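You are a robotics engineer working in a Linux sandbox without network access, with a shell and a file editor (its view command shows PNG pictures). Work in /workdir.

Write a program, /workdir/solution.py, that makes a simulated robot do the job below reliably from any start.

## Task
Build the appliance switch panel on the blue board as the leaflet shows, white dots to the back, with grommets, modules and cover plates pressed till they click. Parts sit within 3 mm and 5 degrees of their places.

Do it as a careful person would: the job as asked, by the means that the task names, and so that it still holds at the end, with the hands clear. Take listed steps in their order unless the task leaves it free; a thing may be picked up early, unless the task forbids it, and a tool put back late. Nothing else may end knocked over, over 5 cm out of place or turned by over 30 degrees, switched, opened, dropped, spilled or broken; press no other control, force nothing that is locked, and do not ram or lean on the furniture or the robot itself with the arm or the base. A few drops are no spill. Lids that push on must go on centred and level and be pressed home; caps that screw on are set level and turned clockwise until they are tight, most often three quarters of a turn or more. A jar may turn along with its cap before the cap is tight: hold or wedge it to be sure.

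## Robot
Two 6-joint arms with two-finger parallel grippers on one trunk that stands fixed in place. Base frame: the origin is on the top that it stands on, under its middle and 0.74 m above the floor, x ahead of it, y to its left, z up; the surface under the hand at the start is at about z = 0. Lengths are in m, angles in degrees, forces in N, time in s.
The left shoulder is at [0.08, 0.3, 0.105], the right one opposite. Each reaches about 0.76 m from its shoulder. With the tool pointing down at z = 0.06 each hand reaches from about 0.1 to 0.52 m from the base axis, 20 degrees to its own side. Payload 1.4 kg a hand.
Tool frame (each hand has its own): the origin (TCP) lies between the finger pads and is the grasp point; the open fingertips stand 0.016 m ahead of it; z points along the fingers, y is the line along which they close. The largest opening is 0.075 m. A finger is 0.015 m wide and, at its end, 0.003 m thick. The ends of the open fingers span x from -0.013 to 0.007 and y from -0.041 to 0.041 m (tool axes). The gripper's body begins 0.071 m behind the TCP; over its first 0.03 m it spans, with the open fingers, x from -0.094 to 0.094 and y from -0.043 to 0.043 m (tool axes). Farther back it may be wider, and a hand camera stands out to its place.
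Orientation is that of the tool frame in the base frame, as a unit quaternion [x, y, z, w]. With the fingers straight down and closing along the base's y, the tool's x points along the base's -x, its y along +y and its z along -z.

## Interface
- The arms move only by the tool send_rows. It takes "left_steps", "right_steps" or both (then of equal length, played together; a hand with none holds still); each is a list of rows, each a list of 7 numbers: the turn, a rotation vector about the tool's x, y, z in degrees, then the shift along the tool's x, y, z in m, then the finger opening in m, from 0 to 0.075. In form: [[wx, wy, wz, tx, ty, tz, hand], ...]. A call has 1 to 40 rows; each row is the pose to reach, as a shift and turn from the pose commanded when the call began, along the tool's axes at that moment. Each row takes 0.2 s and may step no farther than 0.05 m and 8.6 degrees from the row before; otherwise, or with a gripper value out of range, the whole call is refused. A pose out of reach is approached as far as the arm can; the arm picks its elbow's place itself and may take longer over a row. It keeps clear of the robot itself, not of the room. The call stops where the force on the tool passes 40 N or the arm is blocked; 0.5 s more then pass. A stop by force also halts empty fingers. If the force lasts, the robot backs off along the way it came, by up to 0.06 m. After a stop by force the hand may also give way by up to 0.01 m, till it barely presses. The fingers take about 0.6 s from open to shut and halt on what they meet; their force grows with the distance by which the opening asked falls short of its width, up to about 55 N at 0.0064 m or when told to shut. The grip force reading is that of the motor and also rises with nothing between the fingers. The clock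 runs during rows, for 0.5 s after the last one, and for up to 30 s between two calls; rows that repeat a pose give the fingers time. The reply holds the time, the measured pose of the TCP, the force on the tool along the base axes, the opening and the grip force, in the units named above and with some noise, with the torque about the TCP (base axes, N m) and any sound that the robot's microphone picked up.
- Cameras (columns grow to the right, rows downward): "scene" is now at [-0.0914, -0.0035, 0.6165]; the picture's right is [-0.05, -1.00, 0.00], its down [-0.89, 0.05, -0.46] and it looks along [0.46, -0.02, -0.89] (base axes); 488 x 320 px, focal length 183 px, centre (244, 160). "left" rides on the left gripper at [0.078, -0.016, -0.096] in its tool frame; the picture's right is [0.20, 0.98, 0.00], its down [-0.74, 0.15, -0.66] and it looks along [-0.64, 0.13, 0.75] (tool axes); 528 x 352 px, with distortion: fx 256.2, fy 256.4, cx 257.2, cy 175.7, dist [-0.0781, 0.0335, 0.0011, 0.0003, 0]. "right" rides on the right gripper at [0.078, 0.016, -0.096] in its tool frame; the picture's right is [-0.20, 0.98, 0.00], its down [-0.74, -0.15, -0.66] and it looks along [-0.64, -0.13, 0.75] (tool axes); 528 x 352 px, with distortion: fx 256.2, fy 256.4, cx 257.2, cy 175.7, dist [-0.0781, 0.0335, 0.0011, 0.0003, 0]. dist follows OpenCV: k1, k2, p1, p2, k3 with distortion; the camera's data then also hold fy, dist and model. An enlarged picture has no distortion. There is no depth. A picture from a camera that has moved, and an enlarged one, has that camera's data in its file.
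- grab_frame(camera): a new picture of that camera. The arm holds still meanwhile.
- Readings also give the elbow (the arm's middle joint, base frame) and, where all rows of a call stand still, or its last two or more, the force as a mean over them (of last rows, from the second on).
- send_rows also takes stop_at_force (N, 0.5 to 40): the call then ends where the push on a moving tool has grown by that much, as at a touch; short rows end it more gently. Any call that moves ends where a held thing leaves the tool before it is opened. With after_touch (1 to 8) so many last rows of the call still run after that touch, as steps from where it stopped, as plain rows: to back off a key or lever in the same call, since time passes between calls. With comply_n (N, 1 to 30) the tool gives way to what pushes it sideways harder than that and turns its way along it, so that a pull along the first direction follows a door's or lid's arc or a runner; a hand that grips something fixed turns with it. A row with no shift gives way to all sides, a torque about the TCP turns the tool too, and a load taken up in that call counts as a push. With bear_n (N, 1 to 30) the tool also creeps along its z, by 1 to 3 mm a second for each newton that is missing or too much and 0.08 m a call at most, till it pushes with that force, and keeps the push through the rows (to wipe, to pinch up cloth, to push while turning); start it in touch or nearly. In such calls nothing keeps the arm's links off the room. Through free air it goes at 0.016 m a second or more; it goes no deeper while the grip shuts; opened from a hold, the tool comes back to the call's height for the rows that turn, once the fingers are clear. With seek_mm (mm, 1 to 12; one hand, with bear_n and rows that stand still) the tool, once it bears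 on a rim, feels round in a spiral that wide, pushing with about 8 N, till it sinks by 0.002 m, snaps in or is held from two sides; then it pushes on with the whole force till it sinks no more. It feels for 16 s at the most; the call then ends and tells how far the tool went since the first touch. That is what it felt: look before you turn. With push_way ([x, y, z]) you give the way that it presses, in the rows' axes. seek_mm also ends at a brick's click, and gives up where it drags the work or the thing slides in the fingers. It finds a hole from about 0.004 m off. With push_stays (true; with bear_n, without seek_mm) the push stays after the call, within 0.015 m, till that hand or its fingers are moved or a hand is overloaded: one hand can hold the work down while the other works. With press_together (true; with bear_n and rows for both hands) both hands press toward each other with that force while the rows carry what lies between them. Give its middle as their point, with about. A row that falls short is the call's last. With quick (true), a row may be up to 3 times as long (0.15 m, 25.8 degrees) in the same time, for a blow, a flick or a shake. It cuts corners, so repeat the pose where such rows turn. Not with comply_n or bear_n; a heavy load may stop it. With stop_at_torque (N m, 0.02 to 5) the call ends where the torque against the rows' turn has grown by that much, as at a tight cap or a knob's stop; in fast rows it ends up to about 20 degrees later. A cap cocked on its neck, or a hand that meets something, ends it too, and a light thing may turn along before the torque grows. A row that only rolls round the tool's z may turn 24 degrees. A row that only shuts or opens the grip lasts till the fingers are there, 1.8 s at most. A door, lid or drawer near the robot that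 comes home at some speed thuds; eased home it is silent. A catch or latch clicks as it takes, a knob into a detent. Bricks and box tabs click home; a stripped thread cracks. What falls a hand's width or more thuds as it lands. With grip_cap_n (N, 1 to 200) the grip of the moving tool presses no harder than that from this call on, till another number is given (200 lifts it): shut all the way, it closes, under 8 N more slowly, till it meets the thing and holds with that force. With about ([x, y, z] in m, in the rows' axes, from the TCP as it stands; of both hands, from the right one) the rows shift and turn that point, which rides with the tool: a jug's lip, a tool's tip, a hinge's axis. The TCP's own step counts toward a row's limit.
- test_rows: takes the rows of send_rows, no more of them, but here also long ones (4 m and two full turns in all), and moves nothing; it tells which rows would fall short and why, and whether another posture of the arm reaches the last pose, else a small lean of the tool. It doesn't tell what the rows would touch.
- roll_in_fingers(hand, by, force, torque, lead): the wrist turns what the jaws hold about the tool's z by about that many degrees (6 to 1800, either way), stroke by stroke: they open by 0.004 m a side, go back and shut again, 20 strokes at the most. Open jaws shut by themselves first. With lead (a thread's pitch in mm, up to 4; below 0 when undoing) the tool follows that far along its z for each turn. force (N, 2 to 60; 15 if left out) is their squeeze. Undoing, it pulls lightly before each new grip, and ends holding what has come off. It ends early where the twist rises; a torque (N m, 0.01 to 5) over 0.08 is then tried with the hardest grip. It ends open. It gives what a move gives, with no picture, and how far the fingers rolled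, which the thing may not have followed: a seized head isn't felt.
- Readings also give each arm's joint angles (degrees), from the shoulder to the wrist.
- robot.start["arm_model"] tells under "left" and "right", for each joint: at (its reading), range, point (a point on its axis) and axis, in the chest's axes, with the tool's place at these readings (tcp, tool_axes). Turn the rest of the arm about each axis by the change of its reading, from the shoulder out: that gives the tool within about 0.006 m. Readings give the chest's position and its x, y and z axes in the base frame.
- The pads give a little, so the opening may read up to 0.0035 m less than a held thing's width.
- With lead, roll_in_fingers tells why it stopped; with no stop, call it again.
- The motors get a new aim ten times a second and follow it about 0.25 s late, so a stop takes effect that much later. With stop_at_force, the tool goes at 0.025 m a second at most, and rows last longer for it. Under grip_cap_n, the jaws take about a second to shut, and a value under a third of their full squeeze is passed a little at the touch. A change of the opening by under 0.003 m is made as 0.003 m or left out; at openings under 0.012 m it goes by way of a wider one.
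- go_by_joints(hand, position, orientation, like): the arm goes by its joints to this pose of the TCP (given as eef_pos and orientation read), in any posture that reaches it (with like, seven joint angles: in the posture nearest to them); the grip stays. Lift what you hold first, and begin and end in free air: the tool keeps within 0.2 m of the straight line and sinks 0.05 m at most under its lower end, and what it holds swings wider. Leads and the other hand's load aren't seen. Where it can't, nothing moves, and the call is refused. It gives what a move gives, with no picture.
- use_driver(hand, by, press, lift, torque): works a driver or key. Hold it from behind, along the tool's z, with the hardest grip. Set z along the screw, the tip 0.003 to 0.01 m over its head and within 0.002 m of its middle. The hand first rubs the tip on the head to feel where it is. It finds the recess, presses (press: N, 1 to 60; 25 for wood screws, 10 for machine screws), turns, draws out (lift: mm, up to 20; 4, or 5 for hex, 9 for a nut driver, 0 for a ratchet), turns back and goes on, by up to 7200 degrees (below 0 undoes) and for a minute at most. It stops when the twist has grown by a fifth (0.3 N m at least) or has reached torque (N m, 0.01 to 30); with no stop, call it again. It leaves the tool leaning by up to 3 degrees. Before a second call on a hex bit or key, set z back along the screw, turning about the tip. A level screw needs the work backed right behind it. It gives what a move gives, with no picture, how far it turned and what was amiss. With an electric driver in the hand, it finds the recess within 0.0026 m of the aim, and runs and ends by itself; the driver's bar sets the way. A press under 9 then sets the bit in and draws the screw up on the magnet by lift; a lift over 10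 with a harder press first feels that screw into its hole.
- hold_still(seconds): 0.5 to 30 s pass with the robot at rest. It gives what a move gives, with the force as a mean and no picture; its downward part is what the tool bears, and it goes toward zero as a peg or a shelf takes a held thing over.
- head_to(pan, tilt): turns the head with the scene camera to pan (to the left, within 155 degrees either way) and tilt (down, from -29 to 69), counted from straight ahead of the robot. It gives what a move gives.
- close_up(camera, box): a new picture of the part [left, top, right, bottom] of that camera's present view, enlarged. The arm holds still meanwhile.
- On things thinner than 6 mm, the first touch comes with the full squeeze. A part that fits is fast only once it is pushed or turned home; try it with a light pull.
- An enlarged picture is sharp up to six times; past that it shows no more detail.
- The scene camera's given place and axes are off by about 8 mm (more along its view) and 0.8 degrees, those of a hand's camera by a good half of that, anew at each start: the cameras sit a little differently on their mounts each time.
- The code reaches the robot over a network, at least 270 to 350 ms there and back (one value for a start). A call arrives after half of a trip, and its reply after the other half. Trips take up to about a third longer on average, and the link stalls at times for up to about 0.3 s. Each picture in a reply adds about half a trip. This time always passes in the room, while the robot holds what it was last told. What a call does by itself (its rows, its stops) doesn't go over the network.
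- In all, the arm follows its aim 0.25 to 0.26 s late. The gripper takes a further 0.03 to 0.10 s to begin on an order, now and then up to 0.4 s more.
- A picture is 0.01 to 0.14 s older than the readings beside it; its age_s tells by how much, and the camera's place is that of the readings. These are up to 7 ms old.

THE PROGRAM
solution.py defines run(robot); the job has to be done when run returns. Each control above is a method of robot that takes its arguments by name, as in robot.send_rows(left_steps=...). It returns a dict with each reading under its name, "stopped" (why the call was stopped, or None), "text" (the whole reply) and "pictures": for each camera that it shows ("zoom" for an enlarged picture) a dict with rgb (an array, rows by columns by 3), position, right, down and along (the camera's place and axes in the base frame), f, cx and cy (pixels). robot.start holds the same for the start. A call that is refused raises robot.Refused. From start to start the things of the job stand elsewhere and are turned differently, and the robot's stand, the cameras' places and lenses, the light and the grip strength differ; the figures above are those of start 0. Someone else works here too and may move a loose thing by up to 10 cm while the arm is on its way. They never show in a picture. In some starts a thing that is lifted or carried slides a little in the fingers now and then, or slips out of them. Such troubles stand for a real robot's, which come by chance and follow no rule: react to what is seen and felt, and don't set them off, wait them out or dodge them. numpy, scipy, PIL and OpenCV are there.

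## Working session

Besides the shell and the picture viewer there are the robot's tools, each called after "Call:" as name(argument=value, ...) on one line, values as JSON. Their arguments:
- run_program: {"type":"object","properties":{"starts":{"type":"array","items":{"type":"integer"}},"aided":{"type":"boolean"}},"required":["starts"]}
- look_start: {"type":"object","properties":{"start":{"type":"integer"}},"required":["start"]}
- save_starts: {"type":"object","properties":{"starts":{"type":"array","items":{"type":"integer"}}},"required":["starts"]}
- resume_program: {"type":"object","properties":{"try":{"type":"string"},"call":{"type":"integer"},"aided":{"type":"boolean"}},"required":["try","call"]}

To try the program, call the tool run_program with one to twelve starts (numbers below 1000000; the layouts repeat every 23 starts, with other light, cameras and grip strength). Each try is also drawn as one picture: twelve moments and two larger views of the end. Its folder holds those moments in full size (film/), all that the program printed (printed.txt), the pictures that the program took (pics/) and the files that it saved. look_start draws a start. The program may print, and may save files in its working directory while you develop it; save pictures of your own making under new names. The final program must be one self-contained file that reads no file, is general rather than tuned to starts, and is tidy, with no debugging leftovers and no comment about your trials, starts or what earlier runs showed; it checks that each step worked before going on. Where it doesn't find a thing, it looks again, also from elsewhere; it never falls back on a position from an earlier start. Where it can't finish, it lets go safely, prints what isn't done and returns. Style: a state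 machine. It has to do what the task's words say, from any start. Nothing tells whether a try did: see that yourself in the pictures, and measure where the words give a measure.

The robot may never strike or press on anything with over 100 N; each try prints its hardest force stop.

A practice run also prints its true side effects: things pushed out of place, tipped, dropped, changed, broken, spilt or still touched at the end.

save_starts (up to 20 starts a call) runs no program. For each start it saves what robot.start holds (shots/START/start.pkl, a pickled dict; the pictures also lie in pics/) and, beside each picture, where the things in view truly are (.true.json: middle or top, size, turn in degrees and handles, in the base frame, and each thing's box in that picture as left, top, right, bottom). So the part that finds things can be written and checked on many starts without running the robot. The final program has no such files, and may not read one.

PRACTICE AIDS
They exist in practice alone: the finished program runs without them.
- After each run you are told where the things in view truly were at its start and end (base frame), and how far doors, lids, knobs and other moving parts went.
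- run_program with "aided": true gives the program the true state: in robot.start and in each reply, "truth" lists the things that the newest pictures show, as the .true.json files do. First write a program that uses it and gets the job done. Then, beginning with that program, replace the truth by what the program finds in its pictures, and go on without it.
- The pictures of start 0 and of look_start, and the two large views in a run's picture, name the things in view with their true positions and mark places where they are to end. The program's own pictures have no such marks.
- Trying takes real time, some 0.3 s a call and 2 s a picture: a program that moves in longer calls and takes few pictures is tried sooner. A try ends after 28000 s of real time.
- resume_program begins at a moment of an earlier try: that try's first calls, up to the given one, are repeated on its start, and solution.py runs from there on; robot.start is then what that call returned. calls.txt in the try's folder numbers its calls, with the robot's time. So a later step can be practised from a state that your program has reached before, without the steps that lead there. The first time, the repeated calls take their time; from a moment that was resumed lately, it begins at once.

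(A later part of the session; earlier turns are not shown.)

```bash
cd /workdir && wc -l src/* && cat src/00_head* src/10_geometry* src/20_shapes* src/25_parts*
```

```text
   22 src/00_head.py
   72 src/10_geometry.py
  165 src/20_shapes.py
   61 src/25_parts.py
  173 src/30_vision.py
   72 src/40_belief.py
  275 src/50_arm.py
  149 src/60_world.py
  149 src/70_planner.py
  346 src/80_job.py
 1484 total
"""Builds the appliance switch panel on the blue board.

The hand camera finds the board and the parts by their edges. One Kalman filter
holds their poses together with the errors of the arm and its camera. A state
machine (Job) takes each part in the leaflet's order, lines it up over its place
by sight, presses it home and checks that it sits.

Lengths are in mm and angles in radians, unless a name or a function says degrees.
A pose is a 4 x 4 matrix; a twist is a rotation vector followed by a shift.
"""
import itertools
import re
from collections import namedtuple
from enum import Enum, auto
from functools import cache

import cv2
import numpy as np
from scipy.spatial import ConvexHull
from scipy.spatial.transform import Rotation

DEG = np.pi / 180
# ---------------------------------------------------------------- geometry

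inv = np.linalg.inv
norm = np.linalg.norm


def frame(axes=None, origin=(0, 0, 0)):
    pose = np.eye(4)
    pose[:3, 3] = origin
    if axes is not None:
        pose[:3, :3] = axes
    return pose


def shift(x=0.0, y=0.0, z=0.0):
    return frame(origin=(x, y, z))


def rotation(vector):
    return cv2.Rodrigues(np.asarray(vector, float))[0]


def turn(x=0.0, y=0.0, z=0.0):
    """The pose turned by this rotation vector, in degrees."""
    return frame(rotation(np.radians([x, y, z])))


def from_twist(twist):
    return frame(rotation(twist[:3]), twist[3:])


def to_twist(pose):
    return np.r_[Rotation.from_matrix(pose[:3, :3]).as_rotvec(), pose[:3, 3]]


def adjoint(pose):
    """Carries a twist from the axes of this pose to the axes it is given in."""
    axes = pose[:3, :3]
    return np.block([[axes, 0 * axes], [np.cross(pose[:3, 3], axes.T).T, axes]])


def apply(pose, points):
    return points @ pose[:3, :3].T + pose[:3, 3]


def raised(pose, height):
    return shift(z=height) @ pose


def heading(pose):
    """The direction of the pose's x axis from above, in degrees."""
    return np.arctan2(pose[1, 0], pose[0, 0]) / DEG


def apart(first, second):
    """The distance and the angle in degrees between two poses."""
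    twist = to_twist(inv(first) @ second)
    return norm(twist[3:]), norm(twist[:3]) / DEG


def off(pose, goal):
    """The twist from the goal to the pose, along the base's axes."""
    return np.r_[Rotation.from_matrix(pose[:3, :3] @ goal[:3, :3].T).as_rotvec(), pose[:3, 3] - goal[:3, 3]]


def within(twist, limits):
    return (np.abs(twist) < limits).all()


def spread(tilt, yaw, across, up):
    """Limits or standard deviations for a twist, from degrees and mm."""
    return np.array([tilt * DEG, tilt * DEG, yaw * DEG, across, across, up])
# ---------------------------------------------------------------- shapes

class Shape:
    """The edges of a thing and the convex solids that hide what lies behind it.

    Its x axis points right and its y axis to the back; z = 0 is its underside.
    """

    def __init__(self):
        self.edges = np.zeros((0, 2, 3))
        self.solids = []
        self.corners = np.zeros((0, 3))

    @property
    def extent(self):
        """Half its width and half its length."""
        return np.abs(self.corners[:, :2]).max(0)

    @property
    def small(self):
        return self.extent.max() < 30

    def path(self, *points):
        self.edges = np.r_[self.edges, np.stack([points[:-1], points[1:]], 1)]
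        return self

    def rect(self, width, length, z, x=0.0, y=0.0):
        points = rectangle(width, length, z, x, y)
        return self.path(*points, points[0])

    def ring(self, diameter, z, x=0.0, y=0.0):
        points = circle(diameter, z, x, y)
        return self.path(*points, points[0])

    def solid(self, *rings):
        points = np.concatenate(rings)
        self.solids.append(np.unique(ConvexHull(points).equations.round(6), axis=0))
        self.corners = np.r_[self.corners, points]
        return self

    def box(self, width, length, low, high, x=0.0, y=0.0):
        return self.solid(rectangle(width, length, low, x, y), rectangle(width, length, high, x, y))

    def outline(self, width, length, low, high, y=0.0):
        for foot in rectangle(width, length, low, 0, y):
            self.path(foot, foot + (0, 0, high - low))
        return self.rect(width, length, low, y=y).rect(width, length, high, y=y)

    def block(self, width, length, low, high):
        return self.outline(width, length, low, high).box(width, length, low, high)

    def walls(self, outer, inner, low, high, y=0.0):
        for side in (-1, 1):
            self.box((outer[0] - inner[0]) / 2, outer[1], low, high, side * (outer[0] + inner[0]) / 4, y)
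            self.box(outer[0], (outer[1] - inner[1]) / 2, low, high, 0, y + side * (outer[1] + inner[1]) / 4)
        return self

    def hides(self, points, eye):
        """Which points can't be seen from the eye; both are in this shape's axes."""
        hidden = np.zeros(len(points), bool)
        for planes in self.solids:
            depth = -0.12 - points @ planes[:, :3].T - planes[:, 3]
            slope = (eye - points) @ planes[:, :3].T + 1e-9
            enter = np.where(slope < 0, depth / slope, 0).max(1)
            leave = np.where(slope > 0, depth / slope, 1).min(1)
            hidden |= np.maximum(enter, 0) < np.minimum(leave, 1)
        return hidden

    def distance(self, points):
        """About how far each point lies outside the shape."""
        return np.min([(points @ planes[:, :3].T + planes[:, 3]).max(1) for planes in self.solids], 0)


def rectangle(width, length, z, x=0.0, y=0.0):
    return np.array([(x + i * width / 2, y + j * length / 2, z) for i, j in ((-1, -1), (1, -1), (1, 1), (-1, 1))])


def circle(diameter, z, x=0.0, y=0.0, count=24):
    angle = np.arange(count) * 2 * np.pi / count
    radius = diameter / 2 * (1 + (np.pi / count) ** 2 / 3)
    return np.c_[x + radius * np.cos(angle), y + radius * np.sin(angle), np.full(count, z)]


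PLATE_TOP, BOX_FLOOR, BOX_RIM = 20.9, 23.7, 55.5
BACK, FRONT = 40.0, -40.0
COLUMNS = (-42.0, -14.0, 14.0, 42.0)
YOKE_TOP, FLANGE_LOW, FLANGE_TOP = 8.0, 20.3, 23.0


def board_shape():
    shape = Shape().block(200, 220, 0, PLATE_TOP).rect(69, 20, PLATE_TOP, y=-94.2)
    for y in (BACK, FRONT):
        shape.outline(140, 56, PLATE_TOP, BOX_RIM, y).rect(134.6, 50.6, BOX_RIM, y=y).ring(19.9, BOX_FLOOR, y=y)
        shape.walls((140, 56), (134.6, 50.6), PLATE_TOP, BOX_RIM, y).box(140, 56, PLATE_TOP, BOX_FLOOR, y=y)
        for side in (-1, 1):
            shape.rect(9.2, 13.8, BOX_RIM, side * 62.9, y).box(4, 4, BOX_RIM, 66, side * 63.6, y)
    for x in COLUMNS:
        shape.rect(26.3, 14.3, PLATE_TOP, x, 96.5)
    return shape


def yoke_shape():
    shape = Shape().outline(140, 50, 0, YOKE_TOP).walls((140, 50), (109.5, 36.3), 0, YOKE_TOP)
    for x in COLUMNS:
        shape.rect(25.5, 36.3, YOKE_TOP, x).rect(25.5, 36.3, 0, x)
    for x in (-28, 0, 28):
        shape.box(2.5, 37, 0, YOKE_TOP, x)
    return shape.rect(6, 6, YOKE_TOP, -63.6).rect(6, 6, YOKE_TOP, 63.6)


def module_shape(head, top):
    shape = Shape().block(23.55, 34.6, 2.5, FLANGE_LOW).block(26.7, 42.1, FLANGE_LOW, FLANGE_TOP)
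    return shape.box(20.5, 31.6, 0, 2.5).block(*head, FLANGE_TOP, top)


def grommet_shape():
    shape = Shape().ring(27, 15).ring(27, 6).ring(11.2, 15).ring(18.5, 2)
    return shape.solid(circle(26.8, 6), circle(26.8, 15)).solid(circle(18.3, 0), circle(18.3, 6))


def cover_shape():
    shape = Shape().outline(152, 59, 0, 16).rect(112.8, 40, 16).rect(112.8, 40, 13)
    return shape.walls((152, 59), (112.8, 40), 13, 16).walls((152, 59), (146, 53), 0, 16)


def stand_shape():
    """The leaflet, an A3 sheet of three by three pictures that leans back on its stand."""
    sheet = Shape().rect(420, 297, 0, y=148.5).rect(400, 256, 0, y=138).rect(133.3, 256, 0, y=138).rect(400, 85.3, 0, y=138)
    shape, leaning = Shape(), shift(z=2) @ turn(x=60)
    shape.edges = apply(leaning, sheet.edges)
    return shape.solid(apply(leaning, rectangle(420, 297, 0, y=148.5)), rectangle(420, 170, 0, y=85))


FINGERTIP = 16.0
TIPS = np.array([0, 0, FINGERTIP])
FINGER_SECTIONS = ((FINGERTIP, -5.8, 3.0), (-10.6, -27.5, 7.6), (-66, -78, 31.0))     # z, far x, thickness


@cache
def hand_shape(opening):
    """The fingers at this opening and the gripper's body, in the tool's axes."""
    shape = Shape()
    for side in (-1, 1):
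        rings = [np.array([(x, side * (opening / 2 + y), z) for x in (6.2, far) for y in (0, thick)])
                 for z, far, thick in FINGER_SECTIONS]
        shape.solid(rings[0], rings[1]).solid(rings[1], rings[2])
        tip, knee, root = rings
        shape.path(knee[1] + 0.4 * (root[1] - knee[1]), knee[1], tip[1], tip[0], tip[2],
                   knee[2] + 0.3 * (root[2] - knee[2]))
    return shape.box(100, 104, -105, -69, x=-35)


def hand_spheres(opening, camera):
    """Spheres (x, y, z, radius) that cover the hand, with more room the farther they are from the tips."""
    depth, far, thick = np.array(FINGER_SECTIONS)[::-1].T
    spheres = []
    for z in (15, 11, 6, 0, -5, -11, -17, -24, -33, -44, -55, -66):
        for x in np.linspace(6, np.interp(z, depth, far), 5):
            spheres += [(x, side * (opening / 2 + y), z, np.interp(z, (-66, -24, 15), (7, 1.5, 1)))
                        for side in (-1, 1) for y in (0, np.interp(z, depth, thick))]
    spheres += [(x, y, -85, 22) for x in np.linspace(-72, 0, 4) for y in np.linspace(-45, 45, 5)]
    spheres += [(-43, 0, z, 40) for z in (-120, -150, -185)]
    cube = apply(camera, np.array([0, 0, -18]))
    spheres += [(*cube, 27)] + [(*point, 12) for point in np.linspace(cube, (0, 0, -118), 5)]
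    return np.array(spheres)
# ---------------------------------------------------------------- parts and leaflet

# face: the flat pattern by which a thing is spotted; patch: where its colour is read;
# top: its height; waist: its width and length where it is gripped; grip: how high the fingertips hold it;
# hover, entry, seat: the height of its underside where it is clear of the board, starts to fit, and is home;
# bar: the width of a frame's short sides.
Kind = namedtuple('Kind', 'name shape face patch colours top waist grip hover entry seat clicks bar', defaults=[None] * 7)


def patch(z, xs, ys):
    return np.array([(x, y, z) for x in xs for y in ys])


def yoke_face():
    face = Shape().rect(140, 50, YOKE_TOP)
    for x in COLUMNS:
        face.rect(25.5, 36.3, YOKE_TOP, x)
    return face


MODULE_FIT = dict(waist=(23.7, 35.6), grip=25.5, hover=90, entry=BOX_RIM + YOKE_TOP, seat=BOX_RIM + YOKE_TOP - FLANGE_LOW, clicks=True)
BOARD = Kind('board', board_shape(),
             Shape().rect(200, 220, PLATE_TOP).rect(69, 20, PLATE_TOP, y=-94.2).rect(111, 14.3, PLATE_TOP, y=96.5),
             patch(PLATE_TOP, (-92, 92), range(-100, 101, 25)), ('slate',), 66)
STAND = Kind('leaflet', stand_shape(), None, None, ('white',), 260)
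GROMMET = Kind('grommet', grommet_shape(), Shape().ring(27, 15), circle(19, 15), ('black',), 15,
               waist=(27, 27), grip=10, hover=68, entry=BOX_FLOOR, seat=BOX_FLOOR - 6, clicks=True)
YOKE = Kind('yoke', yoke_shape(), yoke_face(), patch(YOKE_TOP, range(-60, 61, 15), (-21.5, 21.5)), ('steel',), YOKE_TOP,
            waist=(140, 50), grip=3, hover=80, entry=66, seat=BOX_RIM, clicks=False, bar=15.3)
SWITCH = Kind('switch', module_shape((23.7, 35.4), 30.4).block(19.7, 31.1, 30.4, 37.4).ring(7.2, 37.4, y=9),
              Shape().rect(19.7, 31.1, 37.4), patch(37.4, (-6.5, 6.5), range(0, 13, 2)),
              ('red', 'green', 'blue', 'yellow'), 37.4, **MODULE_FIT)
BLANK = Kind('blank', module_shape((23.5, 35.6), 34.8), Shape().rect(23.5, 35.6, 34.8),
             patch(34.8, (-6, 0, 6), (-11, 0, 11)), ('grey',), 34.8, **MODULE_FIT)
FUSE = Kind('fuse', module_shape((23.9, 35.9), 35).rect(15.25, 26.25, 35),
            Shape().rect(23.9, 35.9, 35).rect(15.25, 26.25, 35), patch(35, (-9.8, 9.8), range(-15, 16, 5)),
            ('white',), 35, **MODULE_FIT)
CARRIER = Kind('carrier', Shape().block(13.9, 24.5, 1.7, 12.6).box(11, 21.5, 0, 1.7).block(18.5, 28.3, 12.6, 22),
               Shape().rect(18.5, 28.3, 22), patch(22, (-5, 0, 5), (-10, -8, 8, 10)), ('brown', 'black', 'red'), 22,
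               waist=(18.5, 28.3), grip=15, hover=97, entry=FUSE.seat + 35, seat=FUSE.seat + 35 - 12.6, clicks=False)
COVER = Kind('cover', cover_shape(), Shape().rect(152, 59, 16).rect(112.8, 40, 16),
             patch(16, (-70, -63, 63, 70), range(-20, 21, 10)), ('brass',), 16,
             waist=(152, 59), grip=6, hover=97, entry=68, seat=BOX_RIM, clicks=True, bar=19.6)
KINDS = (BOARD, COVER, YOKE, FUSE, SWITCH, GROMMET, CARRIER, BLANK)      # the easiest to tell come first
DOT = circle(3.5, SWITCH.top, y=9)

# Red, green and blue as shares of the mat's.
COLOURS = dict(slate=(0.51, 0.59, 0.65), black=(0.31, 0.3, 0.3), steel=(0.55, 0.55, 0.55), grey=(1.1, 1.08, 1.07),
               white=(1.8, 1.76, 1.7), brown=(0.73, 0.51, 0.36), red=(1.22, 0.36, 0.31), green=(0.47, 0.85, 0.52),
               blue=(0.42, 0.58, 0.97), yellow=(1.6, 1.28, 0.28), brass=(1.05, 0.82, 0.36))

Step = namedtuple('Step', 'kind colour x y')
LEAFLET = (
    [Step(GROMMET, 'black', 0, y) for y in (BACK, FRONT)]
    + [Step(YOKE, 'steel', 0, y) for y in (BACK, FRONT)]
    + [Step(SWITCH, colour, x, BACK) for colour, x in zip(('red', 'green', 'blue', 'yellow'), COLUMNS)]
    + [Step(BLANK, 'grey', COLUMNS[0], FRONT)]
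    + [Step(FUSE, 'white', x, FRONT) for x in COLUMNS[1:]]
    + [Step(CARRIER, colour, x, FRONT) for colour, x in zip(('brown', 'black', 'red'), COLUMNS[1:])]
    + [Step(COVER, 'brass', 0, y) for y in (BACK, FRONT)]
)
```

```bash
cd /workdir && cat src/30_vision* src/40_belief*
```

```text
# ---------------------------------------------------------------- vision

Match = namedtuple('Match', 'pose twist cov support share')
GUESSES = np.random.default_rng(0).normal(size=(3000, 6)) * np.linspace(0, 1.4, 3000)[:, None] ** 0.5


class View:
    """An undistorted picture. Poses are in the camera's axes here."""

    def __init__(self, picture):
        self.rgb = picture['rgb']
        self.focal = picture['f']
        self.centre = np.array([picture['cx'], picture['cy']]) - 0.5
        self.size = np.array(self.rgb.shape[1::-1])
        self.image = cv2.GaussianBlur(16 * np.sqrt(self.rgb.astype(np.float32) + 8), (0, 0), 0.7)

    def project(self, points):
        return self.centre + self.focal * points[..., :2] / np.maximum(points[..., 2:], 1)

    def shows(self, points, scene):
        """Which points lie in the picture, with none of the scene's (shape, pose) before them."""
        pixels = self.project(points)
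        seen = ((pixels > 3) & (pixels < self.size - 4)).all(1) & (points[:, 2] > 20)
        for shape, pose in scene:
            outline = self.project(apply(pose, shape.corners))
            near = seen & ((pixels > outline.min(0)) & (pixels < outline.max(0))).all(1)
            if near.any():
                back = inv(pose)
                seen[near] = ~shape.hides(apply(back, points[near]), back[:3, 3])
        return seen

    def samples(self, shape, pose, scene):
        """Points on the edges in sight, the edges' normals in the picture, and the share that is in sight."""
        ends = apply(pose, shape.edges)
        gap = max(4.0, 1.2 * self.focal / max(pose[2, 3], 50))
        length = norm(self.project(ends[:, 1]) - self.project(ends[:, 0]), axis=1)
        count = np.floor(np.minimum(length / gap, 200) + np.arange(len(ends)) * 0.618 % 1).astype(int)
        edge = np.repeat(np.arange(len(ends)), count)
        along = (np.arange(len(edge)) - np.repeat(np.cumsum(count) - count, count) + 0.5) / count[edge]
        direction = ends[edge, 1] - ends[edge, 0]
        points = ends[edge, 0] + direction * along[:, None]
        back = inv(pose)
        facing = ~shape.hides(apply(back, points), back[:3, 3])
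        points, direction = points[facing], direction[facing]
        seen = self.shows(points, scene)
        tangent = self.project(points + 1e-3 * direction) - self.project(points)
        tangent /= norm(tangent, axis=1, keepdims=True) + 1e-12
        return points[seen], (tangent[:, ::-1] * (-1, 1))[seen], seen.sum() / max(len(seen), 1)

    def slopes(self, points, normals, pose):
        """How far each edge point moves along its normal, in pixels, with a twist of the thing."""
        depth = points[:, 2:]
        push = np.c_[normals, -(normals * points[:, :2] / depth).sum(1)] * self.focal / depth @ pose[:3, :3]
        return np.c_[np.cross(apply(inv(pose), points), push), push]

    def contrast(self, points, normals, reach):
        """The offsets along each normal, in half pixels, and the picture's contrast across it there."""
        offsets = np.arange(-2 * reach - 2, 2 * reach + 3) / 2
        profile = 0
        for aside in (-1.5, 0, 1.5):
            middle = self.project(points) + aside * normals[:, ::-1] * (1, -1)
            grid = (middle[:, None] + offsets[:, None] * normals[:, None]).astype(np.float32)
            profile = profile + cv2.remap(self.image, grid, None, cv2.INTER_CUBIC, borderMode=cv2.BORDER_REPLICATE)
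        return offsets[1:-1], np.sqrt(((profile[:, 2:] - profile[:, :-2]) ** 2).mean(2)) / 3

    def edges(self, points, normals, reach):
        """The offsets of the contrast's peaks along each normal, and how clear each is (0 to 1)."""
        offsets, contrast = self.contrast(points, normals, reach)
        left, middle, right = contrast[:, :-2], contrast[:, 1:-1], contrast[:, 2:]
        peak = (middle > left) & (middle >= right)
        fine = 0.25 * (left - right) / np.minimum(left + right - 2 * middle, -1e-6)
        return offsets[1:-1] + fine * peak, peak * middle ** 2 / (middle ** 2 + 3)

    def guess(self, shape, pose, cov, scene):
        """The pose within this uncertainty whose edges fall best on the picture's."""
        points, normals, _ = self.samples(shape, pose, scene)
        if len(points) < 12:
            return pose
        some = slice(None, None, len(points) // 250 + 1)
        twists = GUESSES @ np.linalg.cholesky(cov).T
        moves = self.slopes(points[some], normals[some], pose) @ twists.T
        reach = int(min(3 * moves.std() + 4, 80))
        _, clear = self.edges(points[some], normals[some], reach)
        blur = max(2.0, 0.4 * moves.std())
        clear = cv2.dilate(clear.astype(np.float32), np.ones((1, int(blur) | 1), np.uint8))
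        clear = np.pad(cv2.GaussianBlur(clear, (0, 1), blur / 2), ((0, 0), (1, 1)))
        index = np.clip(np.rint(2 * moves).astype(int) + 2 * reach + 1, 0, clear.shape[1] - 1)
        score = np.take_along_axis(clear, index, 1).mean(0) - 0.004 * (GUESSES ** 2).sum(1)
        return pose @ from_twist(twists[score.argmax()])

    def match(self, shape, expected, cov, scene):
        """Fits the shape's edges to the picture, near the expected pose.

        Gives the pose, what the edges alone say (a twist from that pose and its
        covariance), how well the picture supports them and the share of them in sight.
        """
        cov = cov + np.diag(spread(0.1, 0.1, 0.15, 0.15) ** 2)
        pose = self.guess(shape, self.guess(shape, expected, cov, scene), cov / 12, scene)
        for width in (1.2, 0.8, 0.5, 0.35):
            points, normals, share = self.samples(shape, pose, scene)
            if len(points) < 12:
                return Match(pose, None, None, 0.0, 0.0)
            width = max(width * self.focal / points[:, 2].mean(), 0.7)
            offsets, clear = self.edges(points, normals, int(3 * width + 2))
            slopes = self.slopes(points, normals, pose)
            prior = to_twist(inv(pose) @ expected)
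            twist = np.zeros(6)
            for _ in range(4):
                weight = clear * np.exp(-0.5 * ((offsets - (slopes @ twist)[:, None]) / width) ** 2)
                support = weight.max(1).mean()
                weight /= (weight.sum(1, keepdims=True) + 0.15) * 4 * width ** 2
                info = slopes.T @ (slopes * weight.sum(1, keepdims=True))
                pull = slopes.T @ (weight * offsets).sum(1)
                twist = np.linalg.solve(info + inv(cov), pull + np.linalg.solve(cov, prior))
            pose = pose @ from_twist(twist)
        alone = inv(info + np.diag(spread(30, 30, 50, 50) ** -2))
        return Match(pose, alone @ (pull - info @ twist), alone, support, share)

    def pixels(self, points):
        x, y = np.clip(np.rint(self.project(points)).astype(int), 0, self.size - 1).T
        return y, x

    def colour(self, points):
        return np.median(self.rgb[self.pixels(points)], 0)

    def plain(self, points):
        """Whether these points are all of about one colour."""
        colours = self.image[self.pixels(points)]
        return np.percentile(norm(colours - np.median(colours, 0), axis=1), 75) < 9

    def tint(self, kind, pose, scene):
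        """Which of its colours a thing of this kind has at this pose, if any; the mat round it is the measure."""
        scene = [(kind.shape, pose), *scene]
        around = circle(2, 0) * np.r_[1.4 * kind.shape.extent + 10, 0]
        patch, mat = (points[self.shows(points, scene)] for points in (apply(pose, kind.patch), apply(pose, around)))
        if min(len(patch), len(mat)) < 4:
            return None
        ratio = self.colour(patch) / (self.colour(mat) + 1)
        light, glare = (grid.reshape(-1, 1) for grid in np.meshgrid(np.arange(0.7, 1.5, 0.05), np.arange(0, 0.75, 0.05)))
        misfits = [(norm(light * COLOURS[name] + glare - ratio, axis=1) + 0.1 * glare[:, 0]).min() for name in kind.colours]
        return kind.colours[np.argmin(misfits)] if min(misfits) < 0.16 else None

    def spot(self, camera, kind, area):
        """Poses on the table, within the area, at which the picture shows something like this kind's face."""
        edges = kind.face.edges
        radius = norm(edges[..., :2], axis=2).max()
        cell, pitch, least = (1.25, 10, 0.45) if kind.shape.small else (2.5, 4, 0.35)
        plane = inv(camera) @ shift(*area[0], edges[0, 0, 2]) @ np.diag([cell, cell, 1, 1])
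        lens = np.array([[self.focal, 0, self.centre[0]], [0, self.focal, self.centre[1]], [0, 0, 1]])
        size = tuple(((area[1] - area[0]) / cell).astype(int).tolist())
        flat = cv2.warpPerspective(self.image, lens @ plane[:3, [0, 1, 3]], size, borderValue=[np.nan] * 3,
                                   flags=cv2.INTER_LINEAR | cv2.WARP_INVERSE_MAP)
        gx, gy = (np.nan_to_num(cv2.Sobel(flat, cv2.CV_32F, *order, scale=1 / 8)) for order in ((1, 0), (0, 1)))
        power = (gx * gx + gy * gy).sum(2) + 25
        field = [cv2.GaussianBlur(part.sum(2) / power, (0, 0), 0.7) for part in (gx * gx - gy * gy, 2 * gx * gy)]

        pairs = [(a + (b - a) * t, b - a) for a, b in edges for t in np.arange(0.5, norm(b - a)) / norm(b - a)]
        points, ways = (np.array(column) @ (1, 1j, 0) for column in zip(*pairs))
        half = int(radius / cell) + 2
        yaws = np.arange(0, 1 if kind is GROMMET else 180, pitch)
        best, turned = np.zeros_like(power), np.zeros_like(power)
        for yaw in yaws:
            spun = np.exp(1j * yaw * DEG)
            cells = np.rint(points * spun / cell + half * (1 + 1j))
            kernel = np.zeros((2 * half + 1,) * 2, complex)
            np.add.at(kernel, (cells.imag.astype(int), cells.real.astype(int)), -(ways * spun / np.abs(ways)) ** 2 / len(ways))
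            score = cv2.filter2D(field[0], -1, kernel.real) + cv2.filter2D(field[1], -1, kernel.imag)
            turned[score > best] = yaw
            best = np.maximum(best, score)
        peaks = np.argwhere((best == cv2.dilate(best, np.ones((15, 15), np.uint8))) & (best > least))
        peaks = sorted(peaks.tolist(), key=lambda peak: -best[tuple(peak)])
        return [inv(camera) @ shift(*(area[0] + cell * np.array([column, row]))) @ turn(z=turned[row, column] - 180)
                for row, column in peaks[:30]]
# ---------------------------------------------------------------- belief

class Belief:
    """A Kalman filter over all uncertain poses and arm errors."""

    def __init__(self):
        self.cov = np.zeros((0, 0))
        self.owners = []

    def add(self, deviations, correct):
        """Takes on new unknowns; correct(change) is called with each change of them."""
        slot = slice(len(self.cov), len(self.cov) + len(deviations))
        self.cov = np.pad(self.cov, (0, len(deviations)))
        self.owners.append((slot, correct))
        self.loosen(slot, deviations)
        return slot

    def loosen(self, slot, deviations):
        self.cov[slot, slot] += np.diag(deviations ** 2)

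    def fade(self, slot, deviations, keep=0.0):
        """Forgets all but a share of what is known of these unknowns."""
        self.cov[slot, :] *= keep
        self.cov[:, slot] *= keep
        self.loosen(slot, deviations * np.sqrt(1 - keep ** 2))

    def update(self, slopes, surprise, noise):
        gain = self.cov @ slopes.T @ inv(slopes @ self.cov @ slopes.T + noise)
        self.cov -= gain @ slopes @ self.cov
        self.cov = (self.cov + self.cov.T) / 2
        change = gain @ surprise
        for slot, correct in self.owners:
            correct(change[slot])


class Body:
    """Something at an uncertain offset from its parent; with no parent, from the base frame."""

    def __init__(self, belief, parent, offset, deviations):
        self.belief, self.parent, self.offset = belief, parent, offset
        self.slot = belief.add(deviations, self.correct)

    def correct(self, twist):
        self.offset = self.offset @ from_twist(twist)

    def attach(self, parent, offset, deviations):
        self.parent, self.offset = parent, offset
        self.belief.fade(self.slot, deviations)

    @property
    def pose(self):
        return self.offset if self.parent is None else self.parent.pose @ self.offset

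    def slopes(self):
        """The twist of this body for a change in each of the filter's unknowns."""
        if self.parent is None:
            slopes = np.zeros((6, len(self.belief.cov)))
        else:
            slopes = adjoint(inv(self.offset)) @ self.parent.slopes()
        slopes[:, self.slot] += np.eye(6)
        return slopes

    def seen_from(self, camera):
        """Its pose in the camera's axes, that pose's slopes and its covariance."""
        pose = inv(camera.pose) @ self.pose
        slopes = self.slopes() - adjoint(inv(pose)) @ camera.slopes()
        return pose, slopes, slopes @ self.belief.cov @ slopes.T

    def observe(self, camera, match):
        pose, slopes, _ = self.seen_from(camera)
        surprise = to_twist(inv(pose) @ match.pose) + match.twist
        self.belief.update(slopes, surprise, match.cov + np.diag(spread(0.15, 0.1, 0.1, 0.1) ** 2))
```

```bash
cd /workdir && cat src/50_arm* src/60_world*
```

```text
# ---------------------------------------------------------------- arm

JOINTS = [0, 1, 3, 4, 5, 6]
PLAY = 0.12 * DEG           # how far the first joint trails its reading
WOBBLE = spread(0.12, 0.12, 0.5, 0.5)
STIFFNESS = 1e3 * np.array([80, 88, 84, 15, 14, 12])        # of the joints, in N mm a radian
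TOUCH = 6.0                 # the upright force, in N, that tells of a touch
WIDE_OPEN = 75.0
CLOSE_IN = 215.0            # within this distance of its foot, the arm may meet itself
PICTURE = (528, 352)


class Setback(Exception):
    """A step didn't work out; the job has to look and choose anew."""


def camera_reading(picture):
    axes = Rotation.from_matrix(np.c_[picture['right'], picture['down'], picture['along']])
    return frame(axes.as_matrix(), 1e3 * np.asarray(picture['position']))


class Linkage:
    """An arm's kinematics as read, and as they truly are with the errors learnt so far."""

    def __init__(self, start, side, belief):
        model, chest = start['arm_model'][side], np.array(start['chest position'])
        self.zero = np.radians(model['at'])[JOINTS]
        self.limits = np.radians(model['range'])[JOINTS]
        self.axes = np.array(model['axis'])[JOINTS]
        self.axes /= norm(self.axes, axis=1, keepdims=True)
        self.points = 1e3 * (np.array(model['point'])[JOINTS] + chest)
        self.base = self.points[0] * (1, 1, 0)
        self.home = frame(Rotation.from_matrix(np.transpose(model['tool_axes'])).as_matrix(), 1e3 * (model['tcp'] + chest))
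        self.errors = np.zeros((4, 6))      # joint offsets, sag for each mm of lever, base twist, tool twist
        deviations = np.r_[[1.5 * DEG] * 6, [0.003 * DEG] * 6, spread(0.7, 0.3, 4, 4), spread(0.7, 0.7, 2, 2)]
        self.belief, self.slot = belief, belief.add(deviations, self.correct)
        self.joints = self.zero
        self.play = np.zeros(6)

    def correct(self, change):
        self.errors += change.reshape(4, 6)

    def as_read(self, joints):
        """The tool's pose, and its twist for a turn of each joint."""
        pose, axes, points = np.eye(4), [], []
        for axis, point, angle in zip(self.axes, self.points, joints - self.zero):
            axes.append(pose[:3, :3] @ axis)
            points.append(apply(pose, point))
            turned = rotation(axis * angle)
            pose = pose @ frame(turned, point - turned @ point)
        pose = pose @ self.home
        return pose, np.c_[axes @ pose[:3, :3], np.cross(axes, pose[:3, 3] - points) @ pose[:3, :3]].T

    def levers(self, joints):
        """The lever of the hand's weight about each joint."""
        pose, slopes = self.as_read(joints)
        return -pose[2, :3] @ (slopes[3:] + np.cross(slopes[:3].T, (0, 0, -100)).T)

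    def truly(self, joints):
        offsets, sag, base, tool = self.errors
        pose, slopes = self.as_read(joints + offsets + sag * self.levers(joints))
        return shift(*self.base) @ from_twist(base) @ shift(*-self.base) @ pose @ from_twist(tool), slopes

    @property
    def pose(self):
        return self.truly(self.joints - self.play)[0]

    def slopes(self):
        pose, by_joint = self.truly(self.joints)
        slopes = np.zeros((6, len(self.belief.cov)))
        by_base = adjoint(inv(pose) @ shift(*self.base))
        slopes[:, self.slot] = np.c_[by_joint, by_joint * self.levers(self.joints), by_base, np.eye(6)]
        return slopes

    @staticmethod
    def invert(model, goal, joints):
        for _ in range(16):
            pose, slopes = model(joints)
            error = to_twist(inv(pose) @ goal)
            if np.abs(error * (100, 100, 100, 1, 1, 1)).max() < 0.01:
                return joints
            step = np.linalg.lstsq(slopes, error, rcond=None)[0]
            joints = joints + step * min(1, 0.5 / np.abs(step).max())
        return None

    def solve(self, goal, margin=3):
        """The joint readings that put the tool at this pose, or None if it is out of reach."""
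        x, y, _ = self.outward(goal)
        bearing = np.arctan2(y, x) / DEG
        roll = (bearing - heading(goal)) % 360 - 180
        mirror = np.sign(self.axes[0, 2])
        joints = self.invert(self.truly, goal, np.radians([mirror * bearing, 15, 90, 60, 90, mirror * roll]))
        if joints is not None and (np.abs(joints - self.limits.mean(1)) < np.ptp(self.limits, axis=1) / 2 - margin * DEG).all():
            return joints
        return None

    def outward(self, pose):
        """The level vector from the arm's foot to this pose."""
        return (pose[:3, 3] - self.base) * (1, 1, 0)

    def lifted(self, pose, rise):
        """The pose raised; close in, it also draws away from the arm's foot."""
        way = self.outward(pose)
        away = np.clip(CLOSE_IN - norm(way), 0, np.interp(rise, (0, 32, 160), (0, 8, 136)))
        return shift(*way / norm(way) * away) @ raised(pose, rise)

    def solve_leaning(self, goal):
        """As solve, with the fingers leaning outward as far as the reach demands."""
        axis = np.cross(self.outward(goal), (0, 0, 1))
        tips = apply(goal, TIPS)
        for lean in (0, 1, 2, 3, 4, 6, 8, 10, 13, 16, 20, 25, 30, 36, 43):
            joints = self.solve(shift(*tips) @ frame(rotation(axis / norm(axis) * lean * DEG)) @ shift(*-tips) @ goal)
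            if joints is not None:
                return joints
        return None


class Arm:
    """One arm with its gripper and camera."""

    def __init__(self, robot, side, belief):
        self.robot, self.side, self.belief = robot, side, belief
        self.linkage = Linkage(robot.start, side, belief)
        self.hand = Body(belief, self.linkage, np.eye(4), WOBBLE)
        self.reply = robot.start
        self.aim = self.reading
        self.linkage.joints = self.linkage.invert(self.linkage.as_read, self.aim, self.linkage.zero)
        self.mount = inv(self.aim) @ camera_reading(robot.start['pictures'][side])
        self.camera = Body(belief, self.hand, self.mount, spread(0.6, 0.6, 5, 5))
        self.lens = View(robot.start['pictures'][side])
        self.asked = WIDE_OPEN
        self.calibrated = False
        self.sounds = []

    @property
    def reading(self):
        axes = Rotation.from_quat(self.reply[self.side + '_orientation']).as_matrix()
        return frame(axes, 1e3 * np.array(self.reply[self.side + '_eef_pos']))

    @property
    def opening(self):
        return 1e3 * self.reply[self.side + '_opening']

    @property
    def touching(self):
        return abs(self.reply[self.side + '_contact_force'][2]) > TOUCH

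    @property
    def joints(self):
        return self.linkage.joints

    def note(self, reading):
        """Takes in a new reading of the tool's pose."""
        linkage = self.linkage
        joints = linkage.invert(linkage.as_read, reading, np.radians(self.reply[self.side + '_joint angles'])[JOINTS])
        moved = joints - linkage.joints
        linkage.joints = joints
        linkage.play[0] = np.clip(linkage.play[0] + moved[0], -PLAY, PLAY)
        keep = np.exp(-np.abs(moved).max() / (6 * DEG))
        self.hand.offset = from_twist(keep * to_twist(self.hand.offset))
        self.belief.fade(self.hand.slot, WOBBLE, keep)

    def rows(self, poses, opening):
        twists = [to_twist(inv(self.aim) @ pose) for pose in poses]
        return {self.side + '_steps': [np.r_[twist[:3] / DEG, twist[3:] / 1e3, opening / 1e3].tolist() for twist in twists]}

    def allows(self, path, opening):
        """Whether the arm keeps clear of itself at all these joint readings."""
        poses = [self.linkage.as_read(joints)[0] for joints in path]
        if min(norm(self.linkage.outward(pose)) for pose in poses) > CLOSE_IN:
            return True
        way_there = [self.linkage.as_read(joints)[0] for joints in np.linspace(self.joints, path[0], 8)[1:-1]]
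        text = self.robot.test_rows(**self.rows(way_there + poses, opening))['text']
        last_short = re.search(r'fall short: row [\d, ]*?(\d+) \(', text)
        return last_short is None or int(last_short[1]) <= len(way_there)

    def send(self, poses):
        """Runs through these poses, as read. True if nothing stopped it."""
        for first in range(0, len(poses), 40):
            batch = poses[first:first + 40]
            self.reply = self.robot.send_rows(**self.rows(batch, self.asked))
            self.note(self.reading)
            self.sounds += re.findall(r'snap|click|pop|thud', str(self.reply.get('heard')))
            if self.reply['stopped'] or 'out of reach' in self.reply['text']:
                self.aim = self.reading
                return False
            self.aim = batch[-1]
        return True

    @property
    def lead(self):
        """How far the joints' command is ahead of them."""
        return self.linkage.invert(self.linkage.as_read, self.aim, self.joints) - self.joints

    def command(self, path, pace):
        """Commands these joint angles one after the other, by at most pace mm a row."""
        limits = self.linkage.limits + (0.5 * DEG, -0.5 * DEG)
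        poses = []
        for start, end in itertools.pairwise([self.joints + self.lead, *np.clip(path, *limits.T)]):
            for count in itertools.count(1):
                leg = [self.linkage.as_read(joints)[0] for joints in np.linspace(start, end, count + 1)]
                if all((np.array(apart(*pair)) < (pace, 8)).all() for pair in itertools.pairwise(leg)):
                    break
            poses += leg[1:]
        return self.send(poses)

    def travel(self, path, pace=35.0):
        """Goes through these joint readings, in free air."""
        if not self.command(np.array(path) + self.linkage.play, pace):
            raise Setback(f'the arm was stopped on its way ({self.reply["stopped"]})')

    def push(self, force=0.0, point=np.zeros(3)):
        """Stays where it is and pushes straight down on a point; with no force, it lets up."""
        pose, slopes = self.linkage.truly(self.joints)
        down = -force * pose[2, :3]
        torques = slopes.T @ np.r_[np.cross(apply(inv(pose), point), down), down]
        return self.command([self.joints + torques / STIFFNESS] * 3, pace=4)

    def move(self, goal, pace=6.0):
        """Takes the hand straight to a pose nearby; the command keeps its lead over the arm."""
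        start, ahead = self.hand.pose, inv(self.hand.offset)
        twist = to_twist(inv(start) @ goal)
        count = max(int(max(norm(twist[3:]) / pace, norm(twist[:3]) / (4 * DEG))) + 1, 3)
        path = [self.joints]
        for share in np.arange(1, count + 1) / count:
            path.append(self.linkage.invert(self.linkage.truly, start @ from_twist(share * twist) @ ahead, path[-1]))
            if path[-1] is None:
                raise Setback('the hand cannot reach its place')
        return self.command(np.array(path[1:]) + self.lead + self.linkage.play, pace)

    def reach(self, goal, limits, pace=6.0):
        """Moves till the joints' friction leaves the hand within these limits. False if it meets something."""
        for _ in range(7):
            if within(off(self.hand.pose, goal), limits):
                break
            if not self.move(goal, pace) or self.touching and not within(off(self.hand.pose, goal), limits):
                return False
        return True

    def attainable(self, goal):
        """This pose of the hand, leaning as far as the reach demands."""
        joints = self.linkage.solve_leaning(goal @ inv(self.hand.offset))
        if joints is None:
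            raise Setback('the hand cannot reach its place')
        return self.linkage.truly(joints)[0] @ self.hand.offset

    def grip(self, opening):
        self.asked = min(opening, WIDE_OPEN)
        self.send([self.aim] * 5)

    def snap(self, points=None):
        """A picture, enlarged to show these points if any are given."""
        size = np.array(PICTURE)
        middle, zoom = size / 2, 1
        if points is not None:
            pixels = np.clip(self.lens.project(apply(inv(self.camera.pose), points)), 0, size)
            zoom = np.clip((size / (np.ptp(pixels, axis=0) + 24)).min(), 1, 4)
            middle = np.clip((pixels.min(0) + pixels.max(0)) / 2, size / zoom / 2, size - size / zoom / 2)
        box = np.rint(np.r_[middle - size / zoom / 2, middle + size / zoom / 2]).astype(int).tolist()
        picture = self.robot.close_up(camera=self.side, box=box)['pictures']['zoom']
        self.note(camera_reading(picture) @ inv(self.mount))
        return View(picture)

    def calibrate(self):
        """Finds where the camera sits on the hand, from the open fingers in its picture."""
        self.grip(WIDE_OPEN)
        self.mount = inv(self.reading) @ camera_reading(self.robot.grab_frame(camera=self.side)['pictures'][self.side])
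        fingers = hand_shape(round(self.opening, 1))
        view = self.snap(apply(self.hand.pose, fingers.edges.reshape(-1, 3)))
        for _ in range(2):
            pose, _, cov = self.hand.seen_from(self.camera)
            match = view.match(fingers, pose, cov, [])
            self.calibrated = match.support > 0.6
            if self.calibrated:
                self.hand.observe(self.camera, match)
# ---------------------------------------------------------------- world

AREA = np.array([[50.0, -640.0], [600.0, 280.0]])       # the part of the table that is searched
SUPPORT = 0.5           # the least support at which a thing counts as seen
ON_TABLE = spread(0.2, 20, 40, 0.3)
NUDGED = spread(0, 6, 5, 0)
JOLTED = spread(0.5, 0.5, 1.5, 1.5)         # how far the hand may have moved unknown to its joints


class Thing(Body):
    """The board or a part. It rides on the table, the hand or the board."""

    def __init__(self, belief, kind, colour):
        super().__init__(belief, None, np.eye(4), np.zeros(6))
        self.kind, self.colour = kind, colour
        self.seen = False       # it has a pose, if only an old one
        self.found = False      # it was there at the last look

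    def __str__(self):
        return f'{self.colour} {self.kind.name}'

    @property
    def corners(self):
        return apply(self.pose, self.kind.shape.corners)

    @property
    def placed(self):
        """Whether its pose is known, and that of the thing it rides on."""
        return self.found and (not isinstance(self.parent, Thing) or self.parent.placed)

    def put_down(self, deviations):
        """Takes it as standing on the table, under where it is."""
        self.attach(None, shift(*self.pose[:2, 3]) @ turn(z=heading(self.pose)), deviations)


class World:
    """Finds the things with the arm's camera and keeps track of them."""

    def __init__(self, belief, arm):
        self.belief, self.arm = belief, arm
        self.board = Thing(belief, BOARD, 'slate')
        self.stand = Thing(belief, STAND, 'white')
        self.things = [self.board, self.stand] + [Thing(belief, step.kind, step.colour) for step in LEAFLET]

    def scene(self, but=None):
        """All that may hide a thing from the camera."""
        back = inv(self.arm.camera.pose)
        things = [(thing.kind.shape, back @ thing.pose) for thing in self.things if thing.placed and thing is not but]
        return [(hand_shape(round(self.arm.opening)), inv(self.arm.camera.offset)), *things]

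    def fit(self, view, thing, slack=np.zeros(6)):
        pose, _, cov = thing.seen_from(self.arm.camera)
        return view.match(thing.kind.shape, pose, cov + np.diag(slack ** 2), self.scene(thing))

    def track(self, view, thing, slack=NUDGED):
        """Corrects a thing's pose from a picture. False if it isn't within the slack of where it was."""
        match, wider = self.fit(view, thing), self.fit(view, thing, slack + JOLTED)
        moved = wider.support > match.support + 0.05
        if max(match.support, wider.support * moved) < SUPPORT:
            return False
        if moved:
            self.belief.loosen(thing.slot, slack)
            self.belief.loosen(self.arm.hand.slot, JOLTED)
        thing.observe(self.arm.camera, wider if moved else match)
        return True

    def look(self, thing, slack=NUDGED):
        return self.track(self.arm.snap(thing.corners), thing, slack)

    def confirm(self, view, thing, slack=NUDGED):
        """As track; if that fails it takes a second, wider picture, and then gives the thing up as lost."""
        thing.found = self.track(view, thing, slack) or self.track(self.arm.snap(), thing, 2 * slack)
        if not thing.found:
            raise Setback(f'the {thing} is not where it was')

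    def review(self, view):
        """Checks that the loose things in this picture are still where they were."""
        for thing in self.things:
            if thing.found and thing.parent is None and thing is not self.stand:
                match = self.fit(view, thing)
                if match.share > 0.8 and match.support < 0.6:
                    thing.found = self.look(thing)
                elif match.share > 0.5 and match.support > 0.6:
                    thing.observe(self.arm.camera, match)

    def discover(self):
        """Looks for the missing things from where the arm stands."""
        view = self.arm.snap()
        self.review(view)
        for kind in KINDS:
            if self.missing(kind):
                for pose in view.spot(self.arm.camera.pose, kind, AREA):
                    if self.missing(kind) and not self.taken(kind, pose):
                        self.identify(view, kind, pose)
            if self.board.found and not self.stand.found:
                self.find_stand(view)

    def find_stand(self, view):
        """Looks for the leaflet behind the board, so that the hand can keep off it."""
        back, cov = inv(self.arm.camera.pose), np.diag(spread(0.5, 4, 14, 2) ** 2)
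        x, y = self.board.pose[:2, 3]
        seeds = [shift(x + ahead, y + aside) @ turn(z=-90) for ahead in range(140, 320, 25) for aside in range(-160, 121, 28)]
        matches = [view.match(STAND.shape, back @ seed, cov, self.scene()) for seed in seeds]
        match = max(matches, key=lambda match: match.support * (match.share > 0.3))
        if match.support > SUPPORT and match.share > 0.3:
            self.adopt(self.stand, match)

    def adopt(self, thing, match):
        """Takes a match for a thing that stands on the table."""
        thing.parent, thing.offset = None, self.arm.camera.pose @ match.pose
        thing.put_down(ON_TABLE)
        thing.observe(self.arm.camera, match._replace(cov=match.cov + np.diag(spread(1, 0.3, 2, 2) ** 2) * (thing is self.stand)))
        thing.seen = thing.found = True

    def missing(self, kind=None):
        return [thing for thing in self.things if not thing.found and (kind is None or thing.kind is kind)]

    def taken(self, kind, pose):
        """Whether something known already explains what the camera shows there."""
        eye = self.arm.camera.pose[:3, 3]
        top = apply(self.arm.camera.pose @ pose, np.array([0, 0, kind.top]))
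        for thing in self.things:
            if thing.found and thing.parent is None and thing is not self.stand:
                ray = apply(inv(thing.pose), np.linspace(top, top + 0.1 * (eye - top), 8))
                if (np.abs(ray[:, :2]) < thing.kind.shape.extent + 5).all(1).any():
                    return True
        return False

    def identify(self, view, kind, pose):
        """Takes a closer look at what may be a missing thing."""
        arm, scene = self.arm, self.scene()
        cov = np.diag(spread(2.5, 4, 1.5, 1.5) ** 2)
        cov[3:, 3:] += np.outer(inv(pose)[:3, 3], inv(pose)[:3, 3]) * 0.03 ** 2
        colours = [thing.colour for thing in self.missing(kind)]
        if view.tint(kind, pose, scene) not in colours or view.match(kind.shape, pose, cov, scene).support < 0.4:
            return
        view = arm.snap(apply(arm.camera.pose @ pose, 1.2 * kind.shape.corners))
        match = view.match(kind.shape, pose, cov, scene)
        if kind is SWITCH:
            whiteness = [view.colour(apply(match.pose @ turn(z=yaw), DOT)).min() for yaw in (0, 180)]
            if max(whiteness) < 1.25 * min(whiteness):
                return
            match = view.match(kind.shape, match.pose @ turn(z=180 * np.argmax(whiteness)), cov / 4, scene)
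        colour, place = view.tint(kind, match.pose, scene), arm.camera.pose @ match.pose
        sure = match.support > 0.55 and view.plain(apply(match.pose, kind.patch)) if kind.shape.small else match.support > 0.47
        if sure and match.share > 0.75 and colour in colours:
            thing = min((thing for thing in self.missing(kind) if thing.colour == colour),
                        key=lambda thing: apart(thing.pose, place)[0])
            self.adopt(thing, match)
```

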